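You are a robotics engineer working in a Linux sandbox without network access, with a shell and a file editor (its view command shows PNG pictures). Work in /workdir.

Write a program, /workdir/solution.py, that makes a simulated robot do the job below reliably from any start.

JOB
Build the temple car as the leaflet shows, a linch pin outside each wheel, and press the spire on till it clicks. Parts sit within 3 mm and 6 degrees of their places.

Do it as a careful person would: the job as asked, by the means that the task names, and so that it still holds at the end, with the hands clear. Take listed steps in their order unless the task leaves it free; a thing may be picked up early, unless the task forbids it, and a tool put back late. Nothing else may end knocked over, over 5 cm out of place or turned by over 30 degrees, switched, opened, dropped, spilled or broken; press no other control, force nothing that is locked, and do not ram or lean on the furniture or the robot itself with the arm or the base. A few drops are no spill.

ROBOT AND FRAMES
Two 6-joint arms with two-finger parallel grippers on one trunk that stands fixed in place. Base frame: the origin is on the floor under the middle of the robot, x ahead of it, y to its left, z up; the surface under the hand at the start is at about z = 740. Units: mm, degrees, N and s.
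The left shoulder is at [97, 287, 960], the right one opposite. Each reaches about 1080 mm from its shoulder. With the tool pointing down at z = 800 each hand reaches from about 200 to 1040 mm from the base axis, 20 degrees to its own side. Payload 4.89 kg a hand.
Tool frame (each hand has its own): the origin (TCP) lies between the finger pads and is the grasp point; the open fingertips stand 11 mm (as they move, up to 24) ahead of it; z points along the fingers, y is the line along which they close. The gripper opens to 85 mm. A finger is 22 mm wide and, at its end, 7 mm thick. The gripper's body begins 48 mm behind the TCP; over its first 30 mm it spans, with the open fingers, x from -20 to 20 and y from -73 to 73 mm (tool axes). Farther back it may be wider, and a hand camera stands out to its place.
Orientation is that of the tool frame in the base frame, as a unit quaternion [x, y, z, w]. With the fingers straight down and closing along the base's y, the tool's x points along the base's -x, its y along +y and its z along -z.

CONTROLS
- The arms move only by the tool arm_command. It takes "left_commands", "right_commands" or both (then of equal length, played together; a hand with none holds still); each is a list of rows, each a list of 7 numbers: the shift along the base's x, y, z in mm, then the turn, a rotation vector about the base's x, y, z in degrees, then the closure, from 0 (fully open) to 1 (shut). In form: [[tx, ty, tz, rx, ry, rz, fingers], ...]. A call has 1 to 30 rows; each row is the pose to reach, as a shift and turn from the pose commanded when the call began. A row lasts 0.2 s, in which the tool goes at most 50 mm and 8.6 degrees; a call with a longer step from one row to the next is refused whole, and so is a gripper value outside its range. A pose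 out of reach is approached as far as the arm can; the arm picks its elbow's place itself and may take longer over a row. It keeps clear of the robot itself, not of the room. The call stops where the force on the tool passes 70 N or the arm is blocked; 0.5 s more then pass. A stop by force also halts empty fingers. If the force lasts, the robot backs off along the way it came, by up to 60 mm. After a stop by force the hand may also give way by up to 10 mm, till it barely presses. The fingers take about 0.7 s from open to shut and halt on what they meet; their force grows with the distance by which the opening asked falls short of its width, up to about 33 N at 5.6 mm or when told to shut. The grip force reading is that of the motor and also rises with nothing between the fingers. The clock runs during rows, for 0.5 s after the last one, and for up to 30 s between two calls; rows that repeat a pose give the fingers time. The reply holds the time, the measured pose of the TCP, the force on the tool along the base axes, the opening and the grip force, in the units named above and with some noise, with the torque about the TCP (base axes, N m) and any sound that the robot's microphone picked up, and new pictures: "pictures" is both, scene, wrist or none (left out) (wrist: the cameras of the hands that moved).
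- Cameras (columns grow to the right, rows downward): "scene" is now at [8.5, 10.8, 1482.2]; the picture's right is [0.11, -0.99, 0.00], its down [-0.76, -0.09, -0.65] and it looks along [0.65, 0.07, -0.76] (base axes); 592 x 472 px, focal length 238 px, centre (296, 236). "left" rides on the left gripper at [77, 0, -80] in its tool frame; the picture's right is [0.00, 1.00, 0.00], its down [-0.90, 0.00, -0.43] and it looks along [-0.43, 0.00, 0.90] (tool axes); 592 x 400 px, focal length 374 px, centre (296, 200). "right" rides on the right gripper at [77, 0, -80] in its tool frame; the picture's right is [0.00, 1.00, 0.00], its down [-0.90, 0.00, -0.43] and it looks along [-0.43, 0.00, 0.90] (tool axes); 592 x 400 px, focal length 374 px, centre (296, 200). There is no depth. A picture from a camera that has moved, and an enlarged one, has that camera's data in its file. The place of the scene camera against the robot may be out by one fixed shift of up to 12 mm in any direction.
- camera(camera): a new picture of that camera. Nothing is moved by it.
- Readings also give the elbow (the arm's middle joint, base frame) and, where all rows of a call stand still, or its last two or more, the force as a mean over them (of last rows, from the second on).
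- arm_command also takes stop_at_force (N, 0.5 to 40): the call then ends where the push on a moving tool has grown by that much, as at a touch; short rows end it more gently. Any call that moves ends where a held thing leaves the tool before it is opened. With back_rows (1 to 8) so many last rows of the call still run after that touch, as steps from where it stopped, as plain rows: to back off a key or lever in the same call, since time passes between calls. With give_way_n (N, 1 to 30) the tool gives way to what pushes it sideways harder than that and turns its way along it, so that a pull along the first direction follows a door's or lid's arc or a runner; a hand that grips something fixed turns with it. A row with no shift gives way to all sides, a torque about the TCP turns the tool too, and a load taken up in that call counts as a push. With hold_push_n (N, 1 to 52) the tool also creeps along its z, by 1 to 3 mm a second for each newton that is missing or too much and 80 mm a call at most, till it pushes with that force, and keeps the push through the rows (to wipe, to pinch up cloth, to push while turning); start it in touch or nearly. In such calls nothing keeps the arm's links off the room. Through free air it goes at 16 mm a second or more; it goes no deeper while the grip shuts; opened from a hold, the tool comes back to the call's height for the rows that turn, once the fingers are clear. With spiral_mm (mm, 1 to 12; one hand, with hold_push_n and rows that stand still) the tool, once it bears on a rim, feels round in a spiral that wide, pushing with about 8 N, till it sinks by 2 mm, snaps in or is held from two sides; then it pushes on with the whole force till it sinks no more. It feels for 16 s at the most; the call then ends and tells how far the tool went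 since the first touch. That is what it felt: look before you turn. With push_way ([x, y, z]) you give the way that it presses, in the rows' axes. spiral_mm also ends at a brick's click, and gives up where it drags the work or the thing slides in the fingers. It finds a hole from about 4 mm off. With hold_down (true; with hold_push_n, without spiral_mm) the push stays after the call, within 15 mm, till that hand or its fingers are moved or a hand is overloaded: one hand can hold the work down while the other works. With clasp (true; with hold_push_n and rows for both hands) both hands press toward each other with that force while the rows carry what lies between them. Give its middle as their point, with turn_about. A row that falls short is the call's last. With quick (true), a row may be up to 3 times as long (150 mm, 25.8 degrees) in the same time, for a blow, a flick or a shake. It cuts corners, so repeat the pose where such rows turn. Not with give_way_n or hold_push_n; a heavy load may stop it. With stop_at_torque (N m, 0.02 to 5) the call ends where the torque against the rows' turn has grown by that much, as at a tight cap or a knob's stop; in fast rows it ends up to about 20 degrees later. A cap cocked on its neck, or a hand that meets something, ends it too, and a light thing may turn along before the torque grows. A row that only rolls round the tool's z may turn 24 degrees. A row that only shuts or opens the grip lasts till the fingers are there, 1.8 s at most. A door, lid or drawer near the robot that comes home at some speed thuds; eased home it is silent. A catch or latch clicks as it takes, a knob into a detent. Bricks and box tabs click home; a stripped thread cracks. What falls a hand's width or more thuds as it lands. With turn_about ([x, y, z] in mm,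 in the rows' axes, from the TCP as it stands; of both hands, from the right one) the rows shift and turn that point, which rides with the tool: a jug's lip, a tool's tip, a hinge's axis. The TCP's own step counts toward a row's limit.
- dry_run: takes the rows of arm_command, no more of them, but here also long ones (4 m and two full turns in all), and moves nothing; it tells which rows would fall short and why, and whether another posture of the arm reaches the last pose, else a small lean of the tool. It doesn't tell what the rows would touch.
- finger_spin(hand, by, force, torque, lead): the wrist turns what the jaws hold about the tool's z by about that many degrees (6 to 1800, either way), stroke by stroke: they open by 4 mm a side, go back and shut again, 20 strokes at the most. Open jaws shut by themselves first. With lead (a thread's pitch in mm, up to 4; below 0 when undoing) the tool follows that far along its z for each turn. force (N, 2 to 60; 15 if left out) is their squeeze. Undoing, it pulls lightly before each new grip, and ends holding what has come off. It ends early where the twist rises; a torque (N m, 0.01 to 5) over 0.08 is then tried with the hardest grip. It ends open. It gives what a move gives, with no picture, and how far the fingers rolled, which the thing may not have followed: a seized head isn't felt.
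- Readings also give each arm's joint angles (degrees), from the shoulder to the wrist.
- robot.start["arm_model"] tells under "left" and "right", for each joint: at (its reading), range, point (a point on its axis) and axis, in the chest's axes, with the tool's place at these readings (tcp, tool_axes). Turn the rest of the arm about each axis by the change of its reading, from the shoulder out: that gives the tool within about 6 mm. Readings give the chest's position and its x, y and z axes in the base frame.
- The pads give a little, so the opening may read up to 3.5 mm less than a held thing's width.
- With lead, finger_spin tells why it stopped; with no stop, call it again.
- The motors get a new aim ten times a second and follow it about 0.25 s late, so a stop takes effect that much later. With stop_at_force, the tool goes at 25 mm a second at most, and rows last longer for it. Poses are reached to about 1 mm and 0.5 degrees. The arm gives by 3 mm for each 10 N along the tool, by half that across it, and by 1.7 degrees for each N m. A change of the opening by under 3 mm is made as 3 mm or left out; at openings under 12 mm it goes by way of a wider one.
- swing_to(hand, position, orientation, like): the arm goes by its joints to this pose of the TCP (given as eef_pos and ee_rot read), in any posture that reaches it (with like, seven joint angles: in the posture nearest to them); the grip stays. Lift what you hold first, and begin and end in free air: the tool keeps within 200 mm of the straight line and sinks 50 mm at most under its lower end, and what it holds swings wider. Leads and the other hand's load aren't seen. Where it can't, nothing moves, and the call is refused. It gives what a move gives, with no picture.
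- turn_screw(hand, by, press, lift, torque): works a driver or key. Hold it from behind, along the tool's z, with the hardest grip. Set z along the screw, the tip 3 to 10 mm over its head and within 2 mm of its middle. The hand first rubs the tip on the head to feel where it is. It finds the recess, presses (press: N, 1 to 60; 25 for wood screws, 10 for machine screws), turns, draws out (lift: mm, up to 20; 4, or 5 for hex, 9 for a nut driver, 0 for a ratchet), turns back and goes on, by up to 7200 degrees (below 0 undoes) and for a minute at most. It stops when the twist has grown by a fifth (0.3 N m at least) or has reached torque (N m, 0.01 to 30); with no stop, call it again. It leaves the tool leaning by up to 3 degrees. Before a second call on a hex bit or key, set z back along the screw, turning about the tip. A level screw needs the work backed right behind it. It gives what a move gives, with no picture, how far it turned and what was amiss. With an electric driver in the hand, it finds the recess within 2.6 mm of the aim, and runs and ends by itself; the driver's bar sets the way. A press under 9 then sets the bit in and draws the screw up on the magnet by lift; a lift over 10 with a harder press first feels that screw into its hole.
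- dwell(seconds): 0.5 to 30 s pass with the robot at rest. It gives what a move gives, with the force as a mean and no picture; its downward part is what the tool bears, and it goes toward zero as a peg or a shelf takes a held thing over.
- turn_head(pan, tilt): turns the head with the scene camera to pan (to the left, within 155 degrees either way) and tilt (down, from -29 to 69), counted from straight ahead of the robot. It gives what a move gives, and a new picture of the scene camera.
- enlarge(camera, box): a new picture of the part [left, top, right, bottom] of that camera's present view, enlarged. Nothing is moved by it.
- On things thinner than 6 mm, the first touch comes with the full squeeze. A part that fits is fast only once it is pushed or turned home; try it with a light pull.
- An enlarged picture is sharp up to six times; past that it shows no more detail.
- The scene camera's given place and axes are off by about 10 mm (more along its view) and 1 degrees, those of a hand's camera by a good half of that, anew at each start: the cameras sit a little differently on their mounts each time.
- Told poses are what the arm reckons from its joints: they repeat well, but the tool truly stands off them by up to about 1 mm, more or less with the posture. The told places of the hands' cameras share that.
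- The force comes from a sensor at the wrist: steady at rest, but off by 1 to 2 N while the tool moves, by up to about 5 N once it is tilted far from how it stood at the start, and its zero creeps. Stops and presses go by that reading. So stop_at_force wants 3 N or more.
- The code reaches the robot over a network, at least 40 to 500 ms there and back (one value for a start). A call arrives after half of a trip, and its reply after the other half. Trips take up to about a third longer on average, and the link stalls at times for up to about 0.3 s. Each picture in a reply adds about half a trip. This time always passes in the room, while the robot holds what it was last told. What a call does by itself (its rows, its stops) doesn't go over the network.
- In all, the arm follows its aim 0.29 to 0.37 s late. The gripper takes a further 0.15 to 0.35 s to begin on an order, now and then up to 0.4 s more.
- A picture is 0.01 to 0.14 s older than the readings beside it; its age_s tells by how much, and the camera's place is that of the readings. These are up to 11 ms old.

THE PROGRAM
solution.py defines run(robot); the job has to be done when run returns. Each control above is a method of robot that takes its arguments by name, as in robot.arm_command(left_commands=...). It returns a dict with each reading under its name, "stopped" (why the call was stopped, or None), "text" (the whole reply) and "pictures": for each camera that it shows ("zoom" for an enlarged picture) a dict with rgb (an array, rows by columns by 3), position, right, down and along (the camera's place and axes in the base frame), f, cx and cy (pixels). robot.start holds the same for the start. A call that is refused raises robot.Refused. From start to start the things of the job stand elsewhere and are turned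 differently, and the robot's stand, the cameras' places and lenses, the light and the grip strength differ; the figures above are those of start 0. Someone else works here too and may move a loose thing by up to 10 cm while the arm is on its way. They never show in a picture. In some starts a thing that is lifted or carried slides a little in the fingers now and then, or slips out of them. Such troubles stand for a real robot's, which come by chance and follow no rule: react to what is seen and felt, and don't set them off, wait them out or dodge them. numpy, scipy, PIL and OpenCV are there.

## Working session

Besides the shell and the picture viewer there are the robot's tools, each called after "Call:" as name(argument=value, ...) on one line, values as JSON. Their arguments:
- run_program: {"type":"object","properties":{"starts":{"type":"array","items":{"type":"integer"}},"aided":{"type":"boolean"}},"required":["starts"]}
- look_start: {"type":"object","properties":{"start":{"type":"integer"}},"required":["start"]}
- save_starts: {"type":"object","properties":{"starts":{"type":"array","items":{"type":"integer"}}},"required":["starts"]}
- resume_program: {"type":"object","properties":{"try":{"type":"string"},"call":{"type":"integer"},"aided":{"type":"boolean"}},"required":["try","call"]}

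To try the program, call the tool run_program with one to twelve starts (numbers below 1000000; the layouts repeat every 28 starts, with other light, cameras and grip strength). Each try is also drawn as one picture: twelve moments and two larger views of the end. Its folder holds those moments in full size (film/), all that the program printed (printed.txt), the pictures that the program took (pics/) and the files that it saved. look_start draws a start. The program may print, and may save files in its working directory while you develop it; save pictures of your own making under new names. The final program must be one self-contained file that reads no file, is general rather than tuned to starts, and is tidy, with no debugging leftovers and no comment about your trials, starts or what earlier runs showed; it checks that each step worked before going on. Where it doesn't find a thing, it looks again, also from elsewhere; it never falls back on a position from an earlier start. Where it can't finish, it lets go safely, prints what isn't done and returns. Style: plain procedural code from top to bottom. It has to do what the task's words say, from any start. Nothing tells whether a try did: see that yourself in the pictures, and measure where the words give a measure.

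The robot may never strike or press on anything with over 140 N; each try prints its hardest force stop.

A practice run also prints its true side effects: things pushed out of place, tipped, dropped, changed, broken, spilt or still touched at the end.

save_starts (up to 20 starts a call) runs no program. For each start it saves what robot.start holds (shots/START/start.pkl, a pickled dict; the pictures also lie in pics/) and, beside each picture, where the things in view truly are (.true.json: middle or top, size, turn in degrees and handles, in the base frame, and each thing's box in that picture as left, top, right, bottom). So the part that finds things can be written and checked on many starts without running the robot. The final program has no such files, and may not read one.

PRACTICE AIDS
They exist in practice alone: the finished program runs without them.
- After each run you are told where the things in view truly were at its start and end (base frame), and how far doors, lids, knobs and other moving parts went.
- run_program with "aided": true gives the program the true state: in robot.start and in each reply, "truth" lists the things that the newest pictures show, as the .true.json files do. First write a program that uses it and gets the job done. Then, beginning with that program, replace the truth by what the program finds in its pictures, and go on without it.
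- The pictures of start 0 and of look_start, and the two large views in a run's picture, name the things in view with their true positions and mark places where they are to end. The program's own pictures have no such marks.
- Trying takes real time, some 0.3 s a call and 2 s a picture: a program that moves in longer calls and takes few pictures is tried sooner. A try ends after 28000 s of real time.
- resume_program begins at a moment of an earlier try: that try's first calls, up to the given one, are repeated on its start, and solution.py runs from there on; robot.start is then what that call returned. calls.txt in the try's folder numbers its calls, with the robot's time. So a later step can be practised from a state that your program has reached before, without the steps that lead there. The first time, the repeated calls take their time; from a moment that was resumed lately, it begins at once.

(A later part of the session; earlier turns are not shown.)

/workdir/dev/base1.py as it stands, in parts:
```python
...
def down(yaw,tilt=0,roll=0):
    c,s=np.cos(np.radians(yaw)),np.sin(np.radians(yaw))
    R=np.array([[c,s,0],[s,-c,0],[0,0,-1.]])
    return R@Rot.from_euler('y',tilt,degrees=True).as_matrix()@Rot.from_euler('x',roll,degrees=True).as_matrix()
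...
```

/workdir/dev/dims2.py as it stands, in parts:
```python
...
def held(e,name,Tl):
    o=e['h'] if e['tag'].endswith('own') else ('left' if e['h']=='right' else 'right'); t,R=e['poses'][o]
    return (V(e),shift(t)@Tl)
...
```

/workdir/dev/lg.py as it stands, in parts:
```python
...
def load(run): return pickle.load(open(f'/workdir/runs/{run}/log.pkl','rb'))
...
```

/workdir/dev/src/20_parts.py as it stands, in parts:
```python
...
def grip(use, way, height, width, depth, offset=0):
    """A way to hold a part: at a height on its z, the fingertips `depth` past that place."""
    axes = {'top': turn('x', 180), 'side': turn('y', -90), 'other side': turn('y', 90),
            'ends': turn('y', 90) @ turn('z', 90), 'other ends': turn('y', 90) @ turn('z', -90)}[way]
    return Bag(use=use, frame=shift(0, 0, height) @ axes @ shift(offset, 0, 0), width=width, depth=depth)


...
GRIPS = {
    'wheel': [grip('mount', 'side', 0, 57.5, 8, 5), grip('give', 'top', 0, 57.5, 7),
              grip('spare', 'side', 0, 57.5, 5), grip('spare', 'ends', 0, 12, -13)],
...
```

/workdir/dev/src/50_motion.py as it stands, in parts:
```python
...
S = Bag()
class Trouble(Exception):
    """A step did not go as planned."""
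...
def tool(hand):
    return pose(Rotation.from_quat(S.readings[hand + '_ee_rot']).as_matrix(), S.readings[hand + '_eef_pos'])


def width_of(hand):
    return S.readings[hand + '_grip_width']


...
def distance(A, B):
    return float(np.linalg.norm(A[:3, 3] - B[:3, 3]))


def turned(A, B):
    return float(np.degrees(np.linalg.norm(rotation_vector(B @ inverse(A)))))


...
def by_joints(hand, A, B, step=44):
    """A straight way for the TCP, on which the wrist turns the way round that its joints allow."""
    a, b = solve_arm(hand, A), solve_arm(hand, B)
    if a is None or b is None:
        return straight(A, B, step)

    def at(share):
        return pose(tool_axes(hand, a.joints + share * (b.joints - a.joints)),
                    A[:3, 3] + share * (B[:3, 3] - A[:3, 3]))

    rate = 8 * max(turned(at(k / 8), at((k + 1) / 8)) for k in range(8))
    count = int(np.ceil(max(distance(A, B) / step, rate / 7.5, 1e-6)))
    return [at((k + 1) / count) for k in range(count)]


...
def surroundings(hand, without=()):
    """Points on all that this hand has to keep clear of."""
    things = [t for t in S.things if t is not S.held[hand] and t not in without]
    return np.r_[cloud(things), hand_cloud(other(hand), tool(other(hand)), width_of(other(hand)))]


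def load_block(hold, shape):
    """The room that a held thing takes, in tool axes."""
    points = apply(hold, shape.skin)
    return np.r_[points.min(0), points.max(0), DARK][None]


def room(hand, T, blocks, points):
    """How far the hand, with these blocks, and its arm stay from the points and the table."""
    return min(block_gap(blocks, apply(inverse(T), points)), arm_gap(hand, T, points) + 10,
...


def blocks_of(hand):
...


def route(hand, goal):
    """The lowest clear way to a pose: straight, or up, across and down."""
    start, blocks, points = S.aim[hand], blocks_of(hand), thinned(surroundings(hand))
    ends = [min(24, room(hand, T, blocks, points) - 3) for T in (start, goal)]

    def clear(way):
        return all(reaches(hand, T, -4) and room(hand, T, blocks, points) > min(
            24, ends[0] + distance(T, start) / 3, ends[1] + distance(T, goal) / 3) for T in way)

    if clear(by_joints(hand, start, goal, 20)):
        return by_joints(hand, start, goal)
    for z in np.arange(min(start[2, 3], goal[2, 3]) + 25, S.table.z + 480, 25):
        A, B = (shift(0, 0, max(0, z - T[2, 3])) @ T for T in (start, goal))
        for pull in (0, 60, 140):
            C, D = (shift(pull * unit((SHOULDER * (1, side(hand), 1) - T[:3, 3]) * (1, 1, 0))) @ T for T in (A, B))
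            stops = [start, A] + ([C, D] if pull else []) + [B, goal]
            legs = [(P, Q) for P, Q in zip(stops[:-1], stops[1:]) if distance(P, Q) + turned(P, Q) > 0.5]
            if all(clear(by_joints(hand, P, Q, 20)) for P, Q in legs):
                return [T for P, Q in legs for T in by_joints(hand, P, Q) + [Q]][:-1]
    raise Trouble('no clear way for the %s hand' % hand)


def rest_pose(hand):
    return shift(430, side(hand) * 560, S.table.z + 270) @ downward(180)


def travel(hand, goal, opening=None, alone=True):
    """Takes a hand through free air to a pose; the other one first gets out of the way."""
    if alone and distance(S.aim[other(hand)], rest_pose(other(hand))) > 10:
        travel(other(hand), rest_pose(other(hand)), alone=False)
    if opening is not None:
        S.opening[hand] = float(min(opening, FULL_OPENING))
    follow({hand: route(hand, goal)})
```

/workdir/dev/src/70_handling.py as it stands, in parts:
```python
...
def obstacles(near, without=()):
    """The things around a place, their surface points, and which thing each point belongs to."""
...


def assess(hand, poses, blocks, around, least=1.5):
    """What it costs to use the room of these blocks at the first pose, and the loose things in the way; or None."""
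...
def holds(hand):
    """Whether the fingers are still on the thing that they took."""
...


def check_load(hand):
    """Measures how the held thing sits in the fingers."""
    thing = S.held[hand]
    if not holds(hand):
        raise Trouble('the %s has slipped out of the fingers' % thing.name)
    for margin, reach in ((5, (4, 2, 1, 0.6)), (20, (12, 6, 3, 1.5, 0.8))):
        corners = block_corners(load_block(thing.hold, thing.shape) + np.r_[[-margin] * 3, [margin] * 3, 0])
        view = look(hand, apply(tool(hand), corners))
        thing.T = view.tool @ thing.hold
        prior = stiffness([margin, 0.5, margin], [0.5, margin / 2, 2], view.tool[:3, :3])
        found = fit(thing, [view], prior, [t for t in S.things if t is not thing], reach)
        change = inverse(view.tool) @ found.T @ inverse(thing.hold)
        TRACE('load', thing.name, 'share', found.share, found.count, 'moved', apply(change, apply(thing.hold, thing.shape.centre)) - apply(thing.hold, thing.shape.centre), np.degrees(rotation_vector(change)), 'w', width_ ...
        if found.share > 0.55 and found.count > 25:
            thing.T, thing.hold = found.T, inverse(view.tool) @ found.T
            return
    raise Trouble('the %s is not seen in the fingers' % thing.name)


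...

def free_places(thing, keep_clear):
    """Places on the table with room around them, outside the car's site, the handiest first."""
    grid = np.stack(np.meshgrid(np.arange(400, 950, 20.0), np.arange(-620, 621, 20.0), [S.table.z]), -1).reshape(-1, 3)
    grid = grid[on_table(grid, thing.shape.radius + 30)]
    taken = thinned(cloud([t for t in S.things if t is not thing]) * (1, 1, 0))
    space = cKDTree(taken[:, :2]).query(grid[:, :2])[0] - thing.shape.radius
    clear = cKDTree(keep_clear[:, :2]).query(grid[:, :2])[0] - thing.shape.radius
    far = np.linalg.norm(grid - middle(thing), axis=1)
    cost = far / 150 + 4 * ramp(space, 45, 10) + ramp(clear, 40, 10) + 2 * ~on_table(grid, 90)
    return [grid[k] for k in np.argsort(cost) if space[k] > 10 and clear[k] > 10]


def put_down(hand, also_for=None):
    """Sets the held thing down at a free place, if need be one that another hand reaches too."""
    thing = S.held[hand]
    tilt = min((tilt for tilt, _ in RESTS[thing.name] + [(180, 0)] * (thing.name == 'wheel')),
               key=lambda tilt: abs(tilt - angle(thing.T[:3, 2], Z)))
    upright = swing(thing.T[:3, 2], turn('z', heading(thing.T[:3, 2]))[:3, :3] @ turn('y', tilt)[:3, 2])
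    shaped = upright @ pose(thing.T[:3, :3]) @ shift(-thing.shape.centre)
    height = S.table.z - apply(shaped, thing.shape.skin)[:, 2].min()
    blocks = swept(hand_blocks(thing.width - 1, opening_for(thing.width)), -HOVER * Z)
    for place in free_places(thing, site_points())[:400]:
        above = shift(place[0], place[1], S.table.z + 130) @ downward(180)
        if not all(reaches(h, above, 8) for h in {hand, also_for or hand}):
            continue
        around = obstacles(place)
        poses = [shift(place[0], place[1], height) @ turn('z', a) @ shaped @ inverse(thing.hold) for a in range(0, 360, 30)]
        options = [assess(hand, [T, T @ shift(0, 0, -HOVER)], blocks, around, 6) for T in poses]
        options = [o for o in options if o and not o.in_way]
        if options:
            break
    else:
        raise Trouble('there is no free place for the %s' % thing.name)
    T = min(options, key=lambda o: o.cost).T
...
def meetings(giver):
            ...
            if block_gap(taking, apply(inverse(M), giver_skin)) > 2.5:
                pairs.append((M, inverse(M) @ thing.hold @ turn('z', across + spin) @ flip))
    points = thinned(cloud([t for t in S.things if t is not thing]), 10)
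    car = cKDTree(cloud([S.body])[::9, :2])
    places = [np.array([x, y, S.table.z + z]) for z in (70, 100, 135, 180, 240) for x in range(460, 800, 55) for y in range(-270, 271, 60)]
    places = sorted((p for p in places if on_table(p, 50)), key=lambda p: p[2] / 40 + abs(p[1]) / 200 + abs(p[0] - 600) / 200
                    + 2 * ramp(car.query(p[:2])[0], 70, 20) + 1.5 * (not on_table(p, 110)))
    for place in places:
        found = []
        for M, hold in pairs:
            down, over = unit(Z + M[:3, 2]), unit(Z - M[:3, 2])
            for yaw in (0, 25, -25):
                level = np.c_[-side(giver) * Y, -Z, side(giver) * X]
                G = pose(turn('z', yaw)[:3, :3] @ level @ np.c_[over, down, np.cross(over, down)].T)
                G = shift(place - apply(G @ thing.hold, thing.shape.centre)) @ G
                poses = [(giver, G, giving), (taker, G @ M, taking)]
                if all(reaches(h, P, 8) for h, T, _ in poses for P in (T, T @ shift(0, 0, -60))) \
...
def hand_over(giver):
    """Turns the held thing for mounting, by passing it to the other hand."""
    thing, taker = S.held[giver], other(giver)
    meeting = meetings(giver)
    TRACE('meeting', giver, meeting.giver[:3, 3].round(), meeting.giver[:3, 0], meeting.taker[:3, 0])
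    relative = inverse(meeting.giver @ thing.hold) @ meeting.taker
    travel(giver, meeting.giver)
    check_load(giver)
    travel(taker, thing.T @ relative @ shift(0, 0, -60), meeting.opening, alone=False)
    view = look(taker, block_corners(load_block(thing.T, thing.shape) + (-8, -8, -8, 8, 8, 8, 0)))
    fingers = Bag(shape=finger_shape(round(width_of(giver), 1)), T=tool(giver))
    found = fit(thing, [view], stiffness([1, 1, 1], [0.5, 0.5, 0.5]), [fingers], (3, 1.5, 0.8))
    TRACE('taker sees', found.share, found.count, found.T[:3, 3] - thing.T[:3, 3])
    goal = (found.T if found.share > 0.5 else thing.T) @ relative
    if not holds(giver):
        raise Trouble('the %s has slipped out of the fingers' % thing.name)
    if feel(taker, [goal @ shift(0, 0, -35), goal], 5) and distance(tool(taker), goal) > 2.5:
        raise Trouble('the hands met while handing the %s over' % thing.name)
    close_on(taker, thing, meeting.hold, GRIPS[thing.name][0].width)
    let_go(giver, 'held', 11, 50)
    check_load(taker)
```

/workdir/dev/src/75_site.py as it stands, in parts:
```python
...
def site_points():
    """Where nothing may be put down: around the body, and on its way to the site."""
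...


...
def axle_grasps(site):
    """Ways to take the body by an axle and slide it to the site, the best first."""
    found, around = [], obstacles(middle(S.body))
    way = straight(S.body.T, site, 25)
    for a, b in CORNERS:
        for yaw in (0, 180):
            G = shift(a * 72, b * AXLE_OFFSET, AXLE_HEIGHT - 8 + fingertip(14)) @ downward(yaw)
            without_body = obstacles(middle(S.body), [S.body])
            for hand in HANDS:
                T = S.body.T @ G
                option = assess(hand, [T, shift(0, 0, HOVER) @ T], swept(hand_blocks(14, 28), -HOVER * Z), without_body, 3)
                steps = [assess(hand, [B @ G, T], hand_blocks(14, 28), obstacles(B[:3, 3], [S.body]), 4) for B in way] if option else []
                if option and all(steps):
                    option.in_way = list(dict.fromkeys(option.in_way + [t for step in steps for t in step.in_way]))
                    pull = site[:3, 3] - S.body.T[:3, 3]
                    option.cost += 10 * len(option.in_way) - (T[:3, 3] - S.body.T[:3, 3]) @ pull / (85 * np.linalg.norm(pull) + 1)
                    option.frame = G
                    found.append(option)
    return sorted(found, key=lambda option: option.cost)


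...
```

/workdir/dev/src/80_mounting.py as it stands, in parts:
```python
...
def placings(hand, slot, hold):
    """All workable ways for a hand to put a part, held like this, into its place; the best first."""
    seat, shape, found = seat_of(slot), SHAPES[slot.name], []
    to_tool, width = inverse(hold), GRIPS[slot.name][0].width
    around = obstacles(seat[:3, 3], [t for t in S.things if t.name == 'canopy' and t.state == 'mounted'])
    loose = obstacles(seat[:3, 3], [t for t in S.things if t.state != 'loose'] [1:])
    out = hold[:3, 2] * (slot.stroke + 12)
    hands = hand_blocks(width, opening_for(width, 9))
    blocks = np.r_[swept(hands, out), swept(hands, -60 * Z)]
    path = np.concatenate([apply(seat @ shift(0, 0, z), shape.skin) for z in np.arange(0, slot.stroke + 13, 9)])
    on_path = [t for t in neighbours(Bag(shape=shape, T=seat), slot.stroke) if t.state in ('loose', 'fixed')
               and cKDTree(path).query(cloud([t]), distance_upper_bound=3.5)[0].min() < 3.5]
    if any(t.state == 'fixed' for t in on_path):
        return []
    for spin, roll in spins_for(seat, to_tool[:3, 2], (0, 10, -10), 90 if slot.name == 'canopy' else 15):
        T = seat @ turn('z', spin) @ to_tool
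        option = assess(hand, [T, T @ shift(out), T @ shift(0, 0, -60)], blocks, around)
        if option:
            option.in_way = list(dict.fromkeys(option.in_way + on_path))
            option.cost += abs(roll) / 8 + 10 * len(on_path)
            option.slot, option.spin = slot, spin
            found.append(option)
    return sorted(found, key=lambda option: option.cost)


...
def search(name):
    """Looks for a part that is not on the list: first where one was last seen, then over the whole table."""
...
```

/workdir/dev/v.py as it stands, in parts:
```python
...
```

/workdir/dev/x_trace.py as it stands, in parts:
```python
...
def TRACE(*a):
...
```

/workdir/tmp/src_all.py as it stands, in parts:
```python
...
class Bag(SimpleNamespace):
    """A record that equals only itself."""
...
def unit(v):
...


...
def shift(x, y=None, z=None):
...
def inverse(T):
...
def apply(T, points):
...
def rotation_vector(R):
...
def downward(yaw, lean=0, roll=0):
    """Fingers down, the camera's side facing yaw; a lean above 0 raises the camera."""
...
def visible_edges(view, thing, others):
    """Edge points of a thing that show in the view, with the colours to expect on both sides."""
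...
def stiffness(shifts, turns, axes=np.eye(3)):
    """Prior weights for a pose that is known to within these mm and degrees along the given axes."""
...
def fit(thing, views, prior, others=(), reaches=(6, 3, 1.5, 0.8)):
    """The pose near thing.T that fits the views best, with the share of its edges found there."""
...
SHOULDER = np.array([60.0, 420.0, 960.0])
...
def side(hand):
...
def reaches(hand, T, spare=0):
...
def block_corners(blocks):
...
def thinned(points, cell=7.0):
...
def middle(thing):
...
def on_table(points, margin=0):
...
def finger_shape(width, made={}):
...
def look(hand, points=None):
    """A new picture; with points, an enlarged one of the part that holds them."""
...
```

```bash
cd /workdir/dev; cat > ed.py <<'E'
import re,sys
def sub(f,a,b,n=1):
    p='/workdir/dev/src/'+f; s=open(p).read()
    assert s.count(a)>=1,(f,a)
    assert n==0 or s.count(a)==n,(f,a,s.count(a))
    open(p,'w').write(s.replace(a,b))
def fn(f,name,new):
    """replace top-level def `name` by text (may hold several defs; '' deletes)"""
    p='/workdir/dev/src/'+f; s=open(p).read()
    m=re.search(r'^def %s\(.*?(?=^\S|\Z)'%name,s,re.S|re.M); 
    m=re.search(r'^def %s\([^\n]*\n(?:(?:[ \t]+[^\n]*)?\n?)*'%name,s,re.M); assert m,name
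    s=s[:m.start()]+(new.strip('\n')+'\n\n\n' if new else '')+s[m.end():]
    open(p,'w').write(s.rstrip('\n')+'\n')
E
python3 - <<'E'
from ed import *
sub('50_motion.py',"count = int(np.ceil(max(distance(A, B) / step, rate / 7.5, 1e-6)))","count = int(np.ceil(max(distance(A, B), rate * 5.9, 1e-6) / step))")
fn('50_motion.py','route','''
def route(hand, goal):
    """The lowest clear way to a pose: straight, or up, across and down. It is slow where room is short."""
    start, blocks, points = S.aim[hand], blocks_of(hand), thinned(surroundings(hand), 5)
    ends = [(T, min(0.6 * gap, gap - 1)) for T in (start, goal) for gap in [room(hand, T, blocks, points)]]

    def leg(A, B):
        way, owed = [], 0
        for T in by_joints(hand, A, B, 10.9):
            gap = room(hand, T, blocks, points) if reaches(hand, T, -4) else -100
            if gap < min(24, *(least + np.hypot(*(T - end)[:2, 3]) / 3 for end, least in ends)):
                return None
            owed += 1 if gap > 25 else 2 if gap > 10 else 4
            if owed > 4:
                way.append(last)
                owed = 1 if gap > 25 else 2 if gap > 10 else 4
            last = T
        return way + [B]

    way = leg(start, goal)
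    if way:
        return way
    for z in np.arange(min(start[2, 3], goal[2, 3]) + 25, S.table.z + 480, 25):
        A, B = (shift(0, 0, max(0, z - T[2, 3])) @ T for T in (start, goal))
        for pull in (0, 60, 140):
            C, D = (shift(pull * unit((SHOULDER * (1, side(hand), 1) - T[:3, 3]) * (1, 1, 0))) @ T for T in (A, B))
            stops, way = [start, A] + ([C, D] if pull else []) + [B, goal], []
            for P, Q in zip(stops[:-1], stops[1:]):
                steps = leg(P, Q) if distance(P, Q) + turned(P, Q) > 0.5 else []
                if steps is None:
                    break
                way += steps + steps[-1:]
            else:
                return way[:-1]
    raise Trouble('no clear way for the %s hand' % hand)
''')
fn('70_handling.py','check_load','''
def check_load(hand, eye=None):
    """Measures how the held thing sits in the fingers, with their own camera or that of the other hand."""
    thing, eye = S.held[hand], eye or hand
    if not holds(hand):
        raise Trouble('the %s has slipped out of the fingers' % thing.name)
    others = [t for t in S.things if t is not thing]
    for margin, reach in ((4, (4, 2, 1, 0.6)), (20, (12, 6, 3, 1.5, 0.8))):
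        corners = block_corners(load_block(thing.hold, thing.shape) + np.r_[[-margin] * 3, [margin] * 3, 0])
        view = look(eye, apply(tool(hand), corners))
        view.fingers += [Bag(shape=finger_shape(round(width_of(hand), 1)), T=tool(hand))] * (eye != hand)
        fingers = view.tool if eye == hand else tool(hand)
        thing.T = fingers @ thing.hold
        if len(visible_edges(view, thing, others).points) < 40:
            return
        prior = stiffness([margin / 2, 0.5 + (eye != hand), margin / 2], [0.5, margin / 2, 2], fingers[:3, :3])
        found = fit(thing, [view], prior, others, reach)
        change = inverse(fingers) @ found.T @ inverse(thing.hold)
        TRACE('load', hand, eye, thing.name, 'share', found.share, found.count, 'moved', apply(change, apply(thing.hold, thing.shape.centre)) - apply(thing.hold, thing.shape.centre), np.degrees(rotation_vector(change)), 'w', width_of(hand))
        if found.share > 0.55 and found.count > 25:
            thing.T, thing.hold = found.T, inverse(fingers) @ found.T
            return
    raise Trouble('the %s is not seen in the fingers' % thing.name)
''')
sub('70_handling.py','''    view = look(taker, block_corners(load_block(thing.T, thing.shape) + (-8, -8, -8, 8, 8, 8, 0)))
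    fingers = Bag(shape=finger_shape(round(width_of(giver), 1)), T=tool(giver))
    found = fit(thing, [view], stiffness([1, 1, 1], [0.5, 0.5, 0.5]), [fingers], (3, 1.5, 0.8))
    TRACE('taker sees', found.share, found.count, found.T[:3, 3] - thing.T[:3, 3])
    goal = (found.T if found.share > 0.5 else thing.T) @ relative
    if not holds(giver):
        raise Trouble('the %s has slipped out of the fingers' % thing.name)
''','''    check_load(giver, taker)
    goal = thing.T @ relative
''')
sub('70_handling.py','''def free_places(thing, keep_clear):
    """Places on the table with room around them, outside the car's site, the handiest first."""''','''def free_places(thing, hands):
    """Places on the table with room around them, outside the car's site and in the hands' reach; the best first."""''')
sub('70_handling.py','''    grid = grid[on_table(grid, thing.shape.radius + 30)]
''','''    grid = grid[on_table(grid, thing.shape.radius + 30)]
    grid = grid[[all(reaches(hand, shift(place + 130 * Z) @ downward(180), 8) for hand in hands) for place in grid]]
''')
sub('70_handling.py',"cKDTree(keep_clear[:, :2])","cKDTree(site_points()[:, :2])")
sub('70_handling.py','''    for place in free_places(thing, site_points())[:400]:
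        above = shift(place[0], place[1], S.table.z + 130) @ downward(180)
        if not all(reaches(h, above, 8) for h in {hand, also_for or hand}):
            continue
''','''    for place in free_places(thing, {hand, also_for or hand})[:150] + free_places(thing, [hand])[:150]:
''')
sub('20_parts.py',"grip('mount', 'side', 0, 57.5, 8, 5)","grip('mount', 'side', 0, 57.5, 8, 6.5)")
sub('80_mounting.py',"""    loose = obstacles(seat[:3, 3], [t for t in S.things if t.state != 'loose'] [1:])\n""","")
sub('80_mounting.py',"option = assess(hand, [T, T @ shift(out), T @ shift(0, 0, -60)], blocks, around)","option = assess(hand, [T, T @ shift(out), T @ shift(0, 0, -60)], blocks, around, 0.8)")
sub('75_site.py',"found, around = [], obstacles(middle(S.body))","found = []")
E
python3 build.py x_trace.py x_run.py; grep -v -e ' score ' -e ' -> ' -e confirm -e '^  ' -e ' cal ' ../runs/009_start8/log.txt | cut -c1-170 | head -40
```

```text
2104 lines
 101.7 c47 v22 leaflet [971. -75. 741.] 3.75 14.6
 101.7 c47 v22 survey 
 101.7 c47 v22 site [-80.  60.   0.] 12.0 4.57 ['wheel', 'urn']
 101.7 c47 v22 move aside wheel [ 720. -206.  770.] 2
 131.1 c50 v23 pick right wheel [ 720.  -205.5  769.6] mount gap 5.6 open 68.5 yaw -154.71 slant 0.0
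 142.8 c54 v24 load wheel share 0.89 316 moved [-0.14 -0.09  0.54] [ 0.   -0.13 -0.13] w 56.9
 142.8 c54 v24 put down wheel [ 640.   -480.    740.58]
 142.8 c54 v24 TROUBLE no clear way for the right hand
 146.3 c55 v24 put down wheel [ 640.   -480.    740.58]
 151.2 c57 v25 load wheel share 0.87 317 moved [-0.   -0.01  0.03] [ 0.    0.02 -0.01] w 56.9
 159.2 c61 v25 site [-80.  60.   0.] 12.0 -4.0 ['urn']
 159.2 c61 v25 move aside urn [655. -44. 766.] 2
 167.2 c64 v26 pick left urn [655.2 -44.  766.1] mount gap 37.41 open 42.5 yaw 120.0 slant 0.0
 176.8 c68 v27 load urn share 0.8 88 moved [ 0.5   0.15 -0.54] [ 0.31  0.51 -0.04] w 31.2
 176.8 c68 v27 put down urn [720.   440.   740.58]
 183.0 c70 v28 load urn share 0.75 84 moved [-0.04  0.01  0.15] [ 0.04 -0.14 -0.  ] w 31.2
 191.1 c74 v28 site [-80.  60.   0.] 12.0 -5.0 []
 219.3 c86 v31 slid True False [ 0.16 -1.71 -0.  ] 0.54
 219.3 c86 v31 site [0. 0. 0.] 0.0 0.0 []
 219.3 c86 v31 == step wheel
 224.1 c88 v32 pick right wheel [ 695.6 -386.7  769.6] mount gap 17.35 open 68.5 yaw -41.04 slant 0.0
 233.6 c92 v33 load wheel share 0.87 317 moved [-0.07 -0.09  0.97] [0.   0.   0.07] w 56.9
 233.6 c92 v33 TROUBLE no clear way for the right hand
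 237.9 c93 v33 put down wheel [ 720.   -420.    740.58]
 239.5 c95 v34 load wheel share 0.86 317 moved [-0.    0.01  0.01] [ 0.   -0.01 -0.01] w 56.9
 247.6 c99 v34 == step wheel
 255.1 c101 v35 pick right wheel [667.5 154.3 769.6] mount gap 12.95 open 68.5 yaw 14.11 slant 12.0
 264.4 c105 v36 load wheel share 0.84 316 moved [-0.68 -0.09  0.88] [ 0.   -0.14 -0.  ] w 57.6
 269.7 c107 v37 car 0.98 477 moved [ 0.11 -0.13 -0.35] -0.01
 269.7 c107 v37 mount right wheel 3 gap 2.57 yaw -103.36
 269.7 c107 v37 TROUBLE no clear way for the right hand
 275.5 c108 v37 put down wheel [ 940.   -340.    740.58]
 278.7 c110 v38 load wheel share 0.91 316 moved [ 0.01 -0.03 -0.02] [-0.   -0.01 -0.  ] w 57.6
 286.6 c114 v38 == step wheel
 289.6 c116 v39 pick right wheel [ 943.5 -344.1  769.6] mount gap 40.0 open 68.5 yaw -133.61 slant 0.0
 299.0 c120 v40 load wheel share 0.9 318 moved [-0.06 -0.12  0.42] [-0.    0.11 -0.06] w 56.9
 303.1 c122 v41 car 0.98 479 moved [-0.06 -0.04 -0.45] -0.02
 303.1 c122 v41 mount right wheel 2 gap 2.09 yaw -103.43
 303.1 c122 v41 TROUBLE no clear way for the right hand
 308.9 c123 v41 put down wheel [ 940.   -340.    740.58]
```

Call:
run_program(starts=[0,1,8], aided=true)

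```text
start 0: the program ran to its end; ended at 1027 s after 445 calls; force stops 0; side effects: none; picture: runs/010_start0/film.png
truly, at the start (base frame, mm): car body middle [580.0, 43.0, 779.0], turned -176.0 degrees; car wheel middle [802.0, 184.0, 768.0], turned -12.0 degrees; linch pin middle [761.0, 5.0, 746.0], turned 79.0 degrees; car pillar middle [530.0, 280.0, 787.0], turned -90.0 degrees; car wheel middle [524.0, 353.0, 768.0], turned 70.0 degrees; linch pin middle [690.0, 182.0, 746.0], turned 90.0 degrees; car pillar middle [590.0, 280.0, 787.0], turned -90.0 degrees; car wheel middle [713.0, -99.0, 768.0], turned 6.0 degrees; linch pin middle [737.0, 74.0, 746.0], turned -85.0 degrees; car pillar middle [530.0, -280.0, 787.0], turned -90.0 degrees; car wheel middle [683.0, -389.0, 768.0], turned -53.0 degrees; linch pin middle [768.0, -247.0, 746.0], turned -3.0 degrees; car pillar middle [590.0, -280.0, 787.0], turned -90.0 degrees; little brass urn middle [663.0, -175.0, 765.0], turned 16.0 degrees; car canopy middle [832.0, 407.0, 795.0], turned -59.0 degrees; green roof tier middle [806.0, -343.0, 752.0], turned 169.0 degrees
truly, at the end (base frame, mm): car body middle [638.0, 42.0, 779.0], turned -176.0 degrees; car wheel middle [578.0, 84.0, 771.0], turned 5.0 degrees; car wheel middle [585.0, -8.0, 771.0], turned 4.0 degrees; linch pin middle [710.0, 94.0, 777.0], turned -71.0 degrees; car pillar middle [605.0, 71.0, 853.0], turned -101.0 degrees; car wheel middle [699.0, 1.0, 771.0], turned -176.0 degrees; linch pin middle [559.0, 81.0, 777.0], turned 79.0 degrees; car pillar middle [610.0, 8.0, 853.0], turned -71.0 degrees; car wheel middle [691.0, 92.0, 771.0], turned -176.0 degrees; linch pin middle [717.0, 2.0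, 777.0], turned -71.0 degrees; car pillar middle [667.0, 76.0, 853.0], turned -71.0 degrees; little brass urn middle [639.0, 42.0, 831.0], turned 50.0 degrees; car canopy middle [639.0, 42.0, 943.0], turned -86.0 degrees; green roof tier middle [640.0, 41.0, 927.0], turned -156.0 degrees; red roof tier middle [639.0, 42.0, 951.0], turned -114.0 degrees; yellow roof tier middle [640.0, 41.0, 975.0], turned 103.0 degrees
not mounted: [] clicked False

start 1: the program ran to its end; ended at 381 s after 153 calls; force stops 0; side effects: tc pin1 is still touched; picture: runs/010_start1/film.png
truly, at the start (base frame, mm): car body middle [669.0, 11.0, 779.0], turned -92.0 degrees; car wheel middle [656.0, 377.0, 768.0], turned -11.0 degrees; linch pin middle [631.0, -108.0, 746.0], turned 111.0 degrees; car pillar middle [530.0, 280.0, 787.0], turned -90.0 degrees; car wheel middle [696.0, 188.0, 768.0], turned -80.0 degrees; linch pin middle [493.0, 135.0, 746.0], turned -72.0 degrees; car pillar middle [590.0, 280.0, 787.0], turned -90.0 degrees; car wheel middle [539.0, -131.0, 768.0], turned -118.0 degrees; linch pin middle [650.0, -284.0, 746.0], turned -43.0 degrees; car pillar middle [530.0, -280.0, 787.0], turned -90.0 degrees; car wheel middle [489.0, 55.0, 768.0], turned 13.0 degrees; linch pin middle [824.0, 4.0, 746.0], turned -28.0 degrees; car pillar middle [590.0, -280.0, 787.0], turned -90.0 degrees; little brass urn middle [818.0, 171.0, 765.0], turned -13.0 degrees; car canopy middle [802.0, 410.0, 795.0], turned -88.0 degrees; green roof tier middle [611.0, -427.0, 752.0], turned -105.0 degrees
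truly, at the end (base frame, mm): car body middle [669.0, 11.0, 779.0], turned -92.0 degrees; car wheel middle [625.0, 69.0, 771.0], turned -91.0 degrees; linch pin middle [720.0, -321.0, 746.0], turned 111.0 degrees; car pillar middle [530.0, 280.0, 787.0], turned -90.0 degrees; car wheel middle [716.0, 66.0, 771.0], turned -92.0 degrees; linch pin middle [433.0, -560.0, 981.0], turned -1.0 degrees; car pillar middle [590.0, 280.0, 787.0], turned -90.0 degrees; car wheel middle [621.0, -43.0, 771.0], turned -91.0 degrees; linch pin middle [650.0, -284.0, 746.0], turned -43.0 degrees; car pillar middle [530.0, -280.0, 787.0], turned -90.0 degrees; car wheel middle [713.0, -46.0, 771.0], turned 88.0 degrees; car pillar middle [590.0, -280.0, 787.0], turned -90.0 degrees; little brass urn middle [818.0, 171.0, 765.0], turned -13.0 degrees; car canopy middle [802.0, 410.0, 795.0], turned -88.0 degrees; green roof tier middle [611.0, -427.0, 752.0], turned -105.0 degrees; red roof tier middle [554.0, 479.0, 752.0], turned -18.0 degrees
not mounted: ['pin', 'pin', 'pin', 'pin', 'urn', 'pillar', 'pillar', 'pillar', 'pillar', 'canopy', 'green tier', 'red tier', 'yellow tier', 'spire'] clicked False

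start 8: the program ran to its end; ended at 442 s after 171 calls; force stops 0; side effects: tc pin1 is still touched; picture: runs/010_start8/film.png
truly, at the start (base frame, mm): car body middle [780.0, -57.0, 779.0], turned -92.0 degrees; car wheel middle [667.0, 154.0, 768.0], turned -166.0 degrees; linch pin middle [736.0, 348.0, 746.0], turned 94.0 degrees; car pillar middle [630.0, 230.0, 787.0], turned -90.0 degrees; car wheel middle [882.0, 93.0, 768.0], turned -119.0 degrees; linch pin middle [653.0, 36.0, 746.0], turned -67.0 degrees; car pillar middle [690.0, 230.0, 787.0], turned -90.0 degrees; car wheel middle [695.0, -386.0, 768.0], turned 139.0 degrees; linch pin middle [739.0, 98.0, 746.0], turned 173.0 degrees; car pillar middle [630.0, -330.0, 787.0], turned -90.0 degrees; car wheel middle [720.0, -205.0, 768.0], turned 25.0 degrees; linch pin middle [902.0, -143.0, 746.0], turned 13.0 degrees; car pillar middle [690.0, -330.0, 787.0], turned -90.0 degrees; little brass urn middle [655.0, -44.0, 765.0], turned 9.0 degrees; car canopy middle [843.0, 306.0, 795.0], turned 175.0 degrees; green roof tier middle [883.0, -437.0, 752.0], turned 87.0 degrees
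truly, at the end (base frame, mm): car body middle [819.0, -23.0, 779.0], turned -91.0 degrees; car wheel middle [864.0, -81.0, 771.0], turned -91.0 degrees; linch pin middle [771.0, -97.0, 777.0], turned -5.0 degrees; car pillar middle [630.0, 230.0, 787.0], turned -90.0 degrees; car wheel middle [866.0, 33.0, 771.0], turned 89.0 degrees; linch pin middle [435.0, 560.0, 980.0], turned -179.0 degrees; car pillar middle [690.0, 230.0, 787.0], turned -90.0 degrees; car wheel middle [772.0, -79.0, 771.0], turned 89.0 degrees; linch pin middle [739.0, 98.0, 746.0], turned 173.0 degrees; car pillar middle [630.0, -330.0, 787.0], turned -90.0 degrees; car wheel middle [774.0, 34.0, 771.0], turned -91.0 degrees; linch pin middle [902.0, -143.0, 746.0], turned 13.0 degrees; car pillar middle [690.0, -330.0, 787.0], turned -90.0 degrees; little brass urn middle [655.0, -44.0, 765.0], turned 9.0 degrees; car canopy middle [843.0, 306.0, 795.0], turned 175.0 degrees; green roof tier middle [883.0, -437.0, 752.0], turned 87.0 degrees
not mounted: ['pin', 'pin', 'pin', 'urn', 'pillar', 'pillar', 'pillar', 'pillar', 'canopy', 'green tier', 'red tier', 'yellow tier', 'spire'] clicked False
```

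View /workdir/runs/010_start0/film.png

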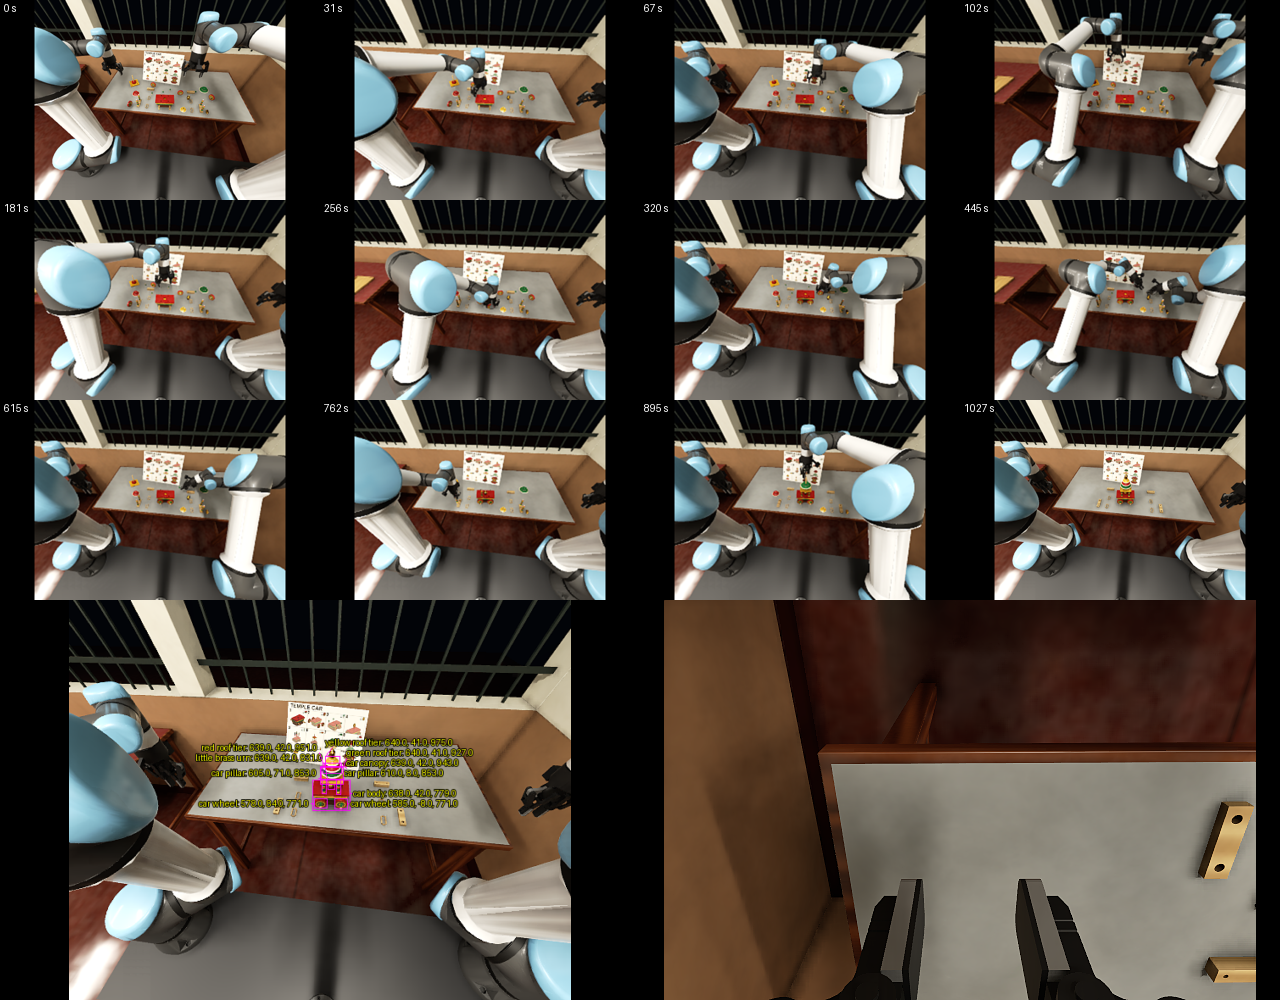

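```bash
cd /workdir/runs; grep -e insert -e seated -e TROUBLE -e press -e sound -e ' canopy ' 010_start0/log.txt | grep -v -e ' score ' -e '^  ' -e confirm| cut -c1-220 | tail -70; tail -12 010_start0/log.txt | cut -c1-420
```

```text
 226.4 c94 v35 insert wheel (0, 0) met False out -0.33 at [-0.01 -0.02] F [-0.5  0.4 -0.2]
 230.5 c97 v36 seated wheel share 0.85 249 agree 0.89 [-0.54 -0.03  1.21] 0.29
 260.1 c108 v40 insert wheel (0, 0) met False out -0.08 at [-0.45  0.39] F [-0.5 -0.1 -0.7]
 264.1 c111 v41 seated wheel share 0.88 250 agree 0.87 [-0.34  0.06  0.4 ] 0.21
 299.7 c124 v45 insert wheel (0, 0) met False out 0.21 at [-0.2  -0.21] F [ 0.8  0.2 -0.1]
 303.8 c127 v46 seated wheel share 0.86 258 agree 0.82 [-0.24  0.25  1.67] 0.31
 340.2 c140 v50 insert wheel (0, 0) met False out 0.62 at [-0.24  0.28] F [ 0.9 -0.2  0.2]
 344.2 c143 v51 seated wheel share 0.87 257 agree 0.84 [-0.47 -0.05  2.25] 0.25
 404.4 c165 v58 insert pin (0, 0) met False out 0.07 at [ 0.37 -0.64] F [0.1 0.1 1. ]
 408.4 c168 v59 seated pin share 1.0 34 agree 0.79 [ 0.11 -1.25  0.09] 0.54
 466.4 c189 v66 insert pin (0, 0) met False out 0.32 at [-0.11  0.19] F [ 0.4 -0.2  1.4]
 470.4 c192 v67 seated pin share 0.97 32 agree 0.88 [ 0.06 -1.12 -3.06] 0.63
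 557.8 c226 v77 insert pin (0, 0) met True out -0.09 at [-0.26  0.49] F [-0.5  0.5  1.1]
 561.9 c229 v78 seated pin share 0.97 29 agree 0.46 [0.06 0.7  0.4 ] 0.52
 654.1 c267 v89 insert pin (0, 0) met False out -0.02 at [-0.11 -0.18] F [-0.1  0.7  0.5]
 658.2 c270 v90 seated pin share 1.0 31 agree 0.33 [ 0.02 -0.5  -0.73] 0.27
 678.0 c281 v95 TROUBLE the urn is not seen in the fingers
 716.0 c299 v100 insert urn (0, 0) met False out 0.25 at [-0.25 -0.79] F [-0.1  1.   0. ]
 720.0 c302 v101 seated urn share 0.66 41 agree 0.76 [ 0.03 -0.25  0.79] 0.17
 744.8 c313 v105 insert pillar (0, 0) met False out 0.36 at [-0.4   0.13] F [-0.2  0.8  1. ]
 748.9 c316 v106 seated pillar share 0.87 149 agree 0.65 [0.29 0.34 1.28] 0.37
 772.4 c327 v110 insert pillar (0, 0) met False out 0.31 at [0.24 0.49] F [-0.1  0.   1.3]
 776.4 c330 v111 seated pillar share 0.9 146 agree 0.61 [0.88 0.15 0.98] 0.57
 797.8 c341 v115 insert pillar (0, 0) met False out 0.35 at [ 0.36 -0.34] F [-0.2  0.8  1.9]
 801.8 c344 v116 seated pillar share 0.9 141 agree 0.69 [-0.15 -0.24  1.98] 0.35
 826.3 c355 v120 insert pillar (0, 0) met False out 0.1 at [0.04 0.16] F [0.1 0.7 0.6]
 830.2 c358 v121 seated pillar share 0.89 152 agree 0.63 [0.63 0.13 1.24] 0.56
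 833.8 c360 v122 pick left canopy [832.1 407.6 795.2] mount gap 40.0 open 21 yaw -179.24 slant 0.0
 842.8 c364 v123 load left left canopy share 0.9 309 moved [ 0.31  0.24 -1.03] [-0.03  0.02  0.44] w 10.0
 849.8 c366 v124 mount left canopy 13 gap 40.0 yaw 154.69
 852.8 c368 v125 load left left canopy share 0.91 306 moved [ 0.27 -0.   -0.29] [ 0.06 -0.03  0.05] w 10.0
 856.0 c369 v125 insert canopy (0, 0) met False out 1.19 at [ 0.45 -0.01] F [0.2 0.3 3.3]
 860.0 c372 v126 canopy 0.92 248 moved [ 1.45 -0.29  0.5 ]
 860.0 c372 v126 seated canopy share 0.87 276 agree 0.94 [ 0.92 -0.17  1.77] 0.03
 883.5 c381 v129 canopy 0.89 379 moved [-0.46 -0.32  0.09]
 891.5 c384 v130 insert green tier (0, 0) met False out 4.22 at [0.12 0.38] F [ 0.4  0.4 -0.4]
 895.5 c387 v131 canopy 0.96 156 moved [-0.09 -0.11 -0.06]
 895.5 c387 v131 seated green tier share 0.92 238 agree 0.88 [ 0.61 -0.02 -0.15] 0.29
 919.0 c396 v134 canopy 0.9 169 moved [-0.59 -0.44 -0.01]
 926.2 c399 v135 insert red tier (0, 0) met False out -0.12 at [-0.08 -0.29] F [0.1 0.6 1.6]
 930.2 c402 v136 canopy 0.87 86 moved [ 0.23  0.1  -0.06]
 930.2 c402 v136 seated red tier share 0.96 206 agree 0.95 [-0.   -0.4  -0.63] 0.55
 947.7 c410 v139 canopy 0.89 162 moved [-0.45 -0.12 -0.08]
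 954.0 c413 v140 insert yellow tier (0, 0) met False out 0.22 at [ 0.19 -0.05] F [-0.3  1.   1. ]
 958.0 c416 v141 canopy 0.86 83 moved [ 0.28  0.22 -0.04]
 958.0 c416 v141 seated yellow tier share 0.83 189 agree 0.87 [-0.26 -0.39  0.53] 0.37
1002.2 c435 v147 canopy 0.43 112 moved [ 1.35 -0.52 -0.  ]
1008.4 c438 v148 insert spire (0, 0) met False out 0.44 at [ 0.6  -0.05] F [0.3 0.3 2. ]
1010.9 c439 v148 press 20 286.6 [ 0.   1.  19.6] ngles: [-40.4, -13.8, 0.0, 121.8, 108.0, 90.1, -40.3]
1013.3 c440 v148 press 35 271.0 [-0.6  0.6 27.4] ight_joint angles: [-40.4, -13.8, 0.0, 121.8, 108.0, 90.1, -40.3]
1015.7 c441 v148 press 52 270.2 [-2.3  1.4 50.7] int angles: [-40.4, -13.8, 0.0, 121.8, 108.0, 90.1, -40.3]
1021.1 c444 v149 canopy 0.85 68 moved [ 0.53 -0.21 -0.06]
1021.1 c444 v149 seated spire share 0.88 40 agree 0.84 [ 0.41 -0.1   0.4 ] 0.05
chest axes: [[1.0, 0.0, 0.0006], [0.0, 1.0, 0.0], [-0.0006, 0.0, 1.0]]
head pan, tilt: [6.5, 49.5]
1015.7 c441 v148 press 52 270.2 [-2.3  1.4 50.7] int angles: [-40.4, -13.8, 0.0, 121.8, 108.0, 90.1, -40.3]
right_elbow: [-11.9, -349.0, 1372.8]
left joints allow a turn about the tool's z of: [90.0, -250.0]
chest position: [-1.0, -0.1, 959.9]
chest axes: [[1.0, 0.0, 0.0011], [0.0, 1.0, 0.0001], [-0.0011, -0.0001, 1.0]]
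head pan, tilt: [6.5, 49.5]
1021.1 c444 v149 car 0.86 122 moved [ 0.76  0.16 -0.06] -0.25
1021.1 c444 v149 canopy 0.85 68 moved [ 0.53 -0.21 -0.06]
1021.1 c444 v149 seated spire share 0.88 40 agree 0.84 [ 0.41 -0.1   0.4 ] 0.05
1026.8 c445 v149 end 1654.25
```

```bash
cd /workdir/runs; ls 010_start0 | head; sed -n '436,446p' 010_start0/calls.txt | cut -c1-300; grep -il -e 'thud' -e 'click' -e 'heard' -r . --include=*.txt | head; python3 - <<'E'
import pickle,glob
for f in glob.glob('/workdir/runs/00[3-6]*/log.pkl'):
    L=pickle.load(open(f,'rb'))
    print(f,len(L),set(k for e in L if isinstance(e,dict) for k in e))
E
```

```text
calls.txt
film
film.png
log.txt
pics
printed.txt
solution.py
views.pkl
436 1005.3 s arm_command
437 1005.4 s enlarge
438 1008.4 s arm_command
439 1010.9 s arm_command
440 1013.3 s arm_command
441 1015.7 s arm_command
442 1018.7 s arm_command
443 1021.1 s arm_command
444 1021.3 s camera
445 1026.8 s arm_command
./009_start8/printed.txt
./009_start1/printed.txt
./009_start0/printed.txt
./010_start0/log.txt
./010_start0/printed.txt
./010_start8/printed.txt
./010_start1/printed.txt
/workdir/runs/005_start1/log.pkl 45 {'pic', 'tag', 'truth', 'h', 'poses', 'J', 'w'}
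/workdir/runs/004_start1/log.pkl 30 {'pic', 'tag', 'pose', 'truth', 'h', 'w'}
/workdir/runs/006_start1/log.pkl 38 {'pic', 'tag', 'truth', 'h', 'poses', 'J', 'w'}
```

```bash
cd /workdir/runs; for r in 010_start1 010_start8; do grep -v -e ' score ' -e ' -> ' -e confirm -e '^  ' -e ' cal ' $r/log.txt | cut -c1-190 | awk '/step pin/{f=1} f' | head -42; echo; done
```

```text
 280.4 c117 v45 == step pin
 290.7 c119 v46 pick left pin [493.7 134.7 745.7] give gap 26.89 open 15.7 yaw 18.24 slant 0.0
 299.6 c123 v47 meeting left [ 615. -189.  815.] [-0.3   0.64 -0.71] [-0.91 -0.42 -0.  ]
 310.3 c127 v49 load left right pin share 0.97 37 moved [ 1.05  0.11 -0.03] [-0.   -0.63  1.02] w 4.8
 319.3 c132 v50 load right right pin share 0.48 71 moved [ 0.2   0.23 -0.56] [-0.24  0.94  0.06] w 12.0
 319.3 c133 v51 load right right pin share 0.52 69 moved [ 2.23  0.12 -3.85] [-0.29  0.23  0.02] w 12.0
 319.3 c133 v51 TROUBLE the pin is not seen in the fingers
 327.5 c136 v51 TROUBLE there is no free place for the pin
 336.6 c139 v51 TROUBLE there is no free place for the pin
 345.5 c142 v51 TROUBLE there is no free place for the pin
 354.5 c145 v51 TROUBLE there is no free place for the pin
 363.3 c148 v51 TROUBLE there is no free place for the pin
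 372.2 c151 v51 TROUBLE there is no free place for the pin
 380.6 c153 v51 end 454.08

 303.7 c119 v46 == step pin
 312.1 c121 v47 pick left pin [735.9 347.8 746. ] give gap 40.0 open 15.7 yaw -175.94 slant 0.0
 320.8 c125 v48 meeting left [690. 111. 816.] [ 0.3   0.64 -0.71] [-0.3  -0.64 -0.71]
 332.7 c129 v50 load left right pin share 0.89 63 moved [-0.61  0.47 -0.85] [-0.   -0.12  0.03] w 4.8
 341.5 c134 v51 load right right pin share 0.65 68 moved [ 0.15 -0.   -0.04] [-0.13  0.19  0.01] w 12.0
 351.8 c137 v52 car 0.97 352 moved [0.9  0.9  0.05] 0.04
 351.8 c137 v52 mount right pin 6 gap 2.74 yaw -91.19
 356.1 c139 v53 load right right pin share 0.65 48 moved [ 0.18  0.03 -0.23] [-0.03  0.14  0.  ] w 12.0
 359.7 c140 v53 insert pin (0, 0) met False out 0.88 at [-0.36 -0.23] F [ 0.4 -0.3  3.3]
 363.6 c143 v54 car 0.89 374 moved [-0.16  0.38  0.19] 0.11
 363.6 c143 v54 seated pin share 0.97 34 agree 0.86 [ 0.19 -0.38 -0.23] 0.18
 363.6 c143 v54 == step pin
 369.5 c145 v55 pick right pin [653.1  35.9 746. ] give gap 22.49 open 15.7 yaw -156.64 slant 0.0
 378.1 c149 v56 load right right pin share 0.86 79 moved [ 0.03  0.01 -0.85] [ 0.    0.07 -0.38] w 4.8
 378.1 c149 v56 meeting right [670.  70. 815.] [0.31 0.64 0.71] [-0.91  0.42 -0.  ]
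 384.5 c151 v57 load right right pin share 0.85 79 moved [ 0.27 -0.1  -0.52] [-0.   -0.01  0.69] w 4.8
 388.4 c153 v58 load right left pin share 1.0 37 moved [-1.57 -0.32 -0.09] [-0.    0.28 -1.84] w 4.8
 397.4 c158 v59 load left left pin share 0.77 69 moved [-0.52  0.19  0.41] [ 0.09  1.23 -0.03] w 12.0
 407.6 c161 v60 car 0.98 300 moved [-0.97 -0.55 -0.47] 0.06
 407.6 c161 v60 mount left pin 4 gap 3.43 yaw 88.93
 411.6 c163 v61 load left left pin share 0.41 51 moved [ 0.28  0.01 -0.33] [-0.01  0.23  0.01] w 12.0
 411.6 c164 v62 load left left pin share 0.4 60 moved [  7.8    0.12 -12.6 ] [-0.45 -4.62 -0.42] w 12.0
 411.6 c164 v62 TROUBLE the pin is not seen in the fingers
 415.1 c165 v62 TROUBLE there is no free place for the pin
 419.3 c166 v62 TROUBLE there is no free place for the pin
 423.6 c167 v62 TROUBLE there is no free place for the pin
 427.9 c168 v62 TROUBLE there is no free place for the pin
 432.1 c169 v62 TROUBLE there is no free place for the pin
 436.4 c170 v62 TROUBLE there is no free place for the pin
 441.9 c171 v62 end 552.54
```

```bash
cd /workdir/dev; python3 v.py 010_start1 49,50,51; cp ../tmp/v.png ../tmp/v1.png; python3 v.py 010_start8 58,59,61,53; grep -n -i -e sound -e heard -e thud ../runs/00[3-6]*/printed.txt | head -5
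```

```text
(no output)
```

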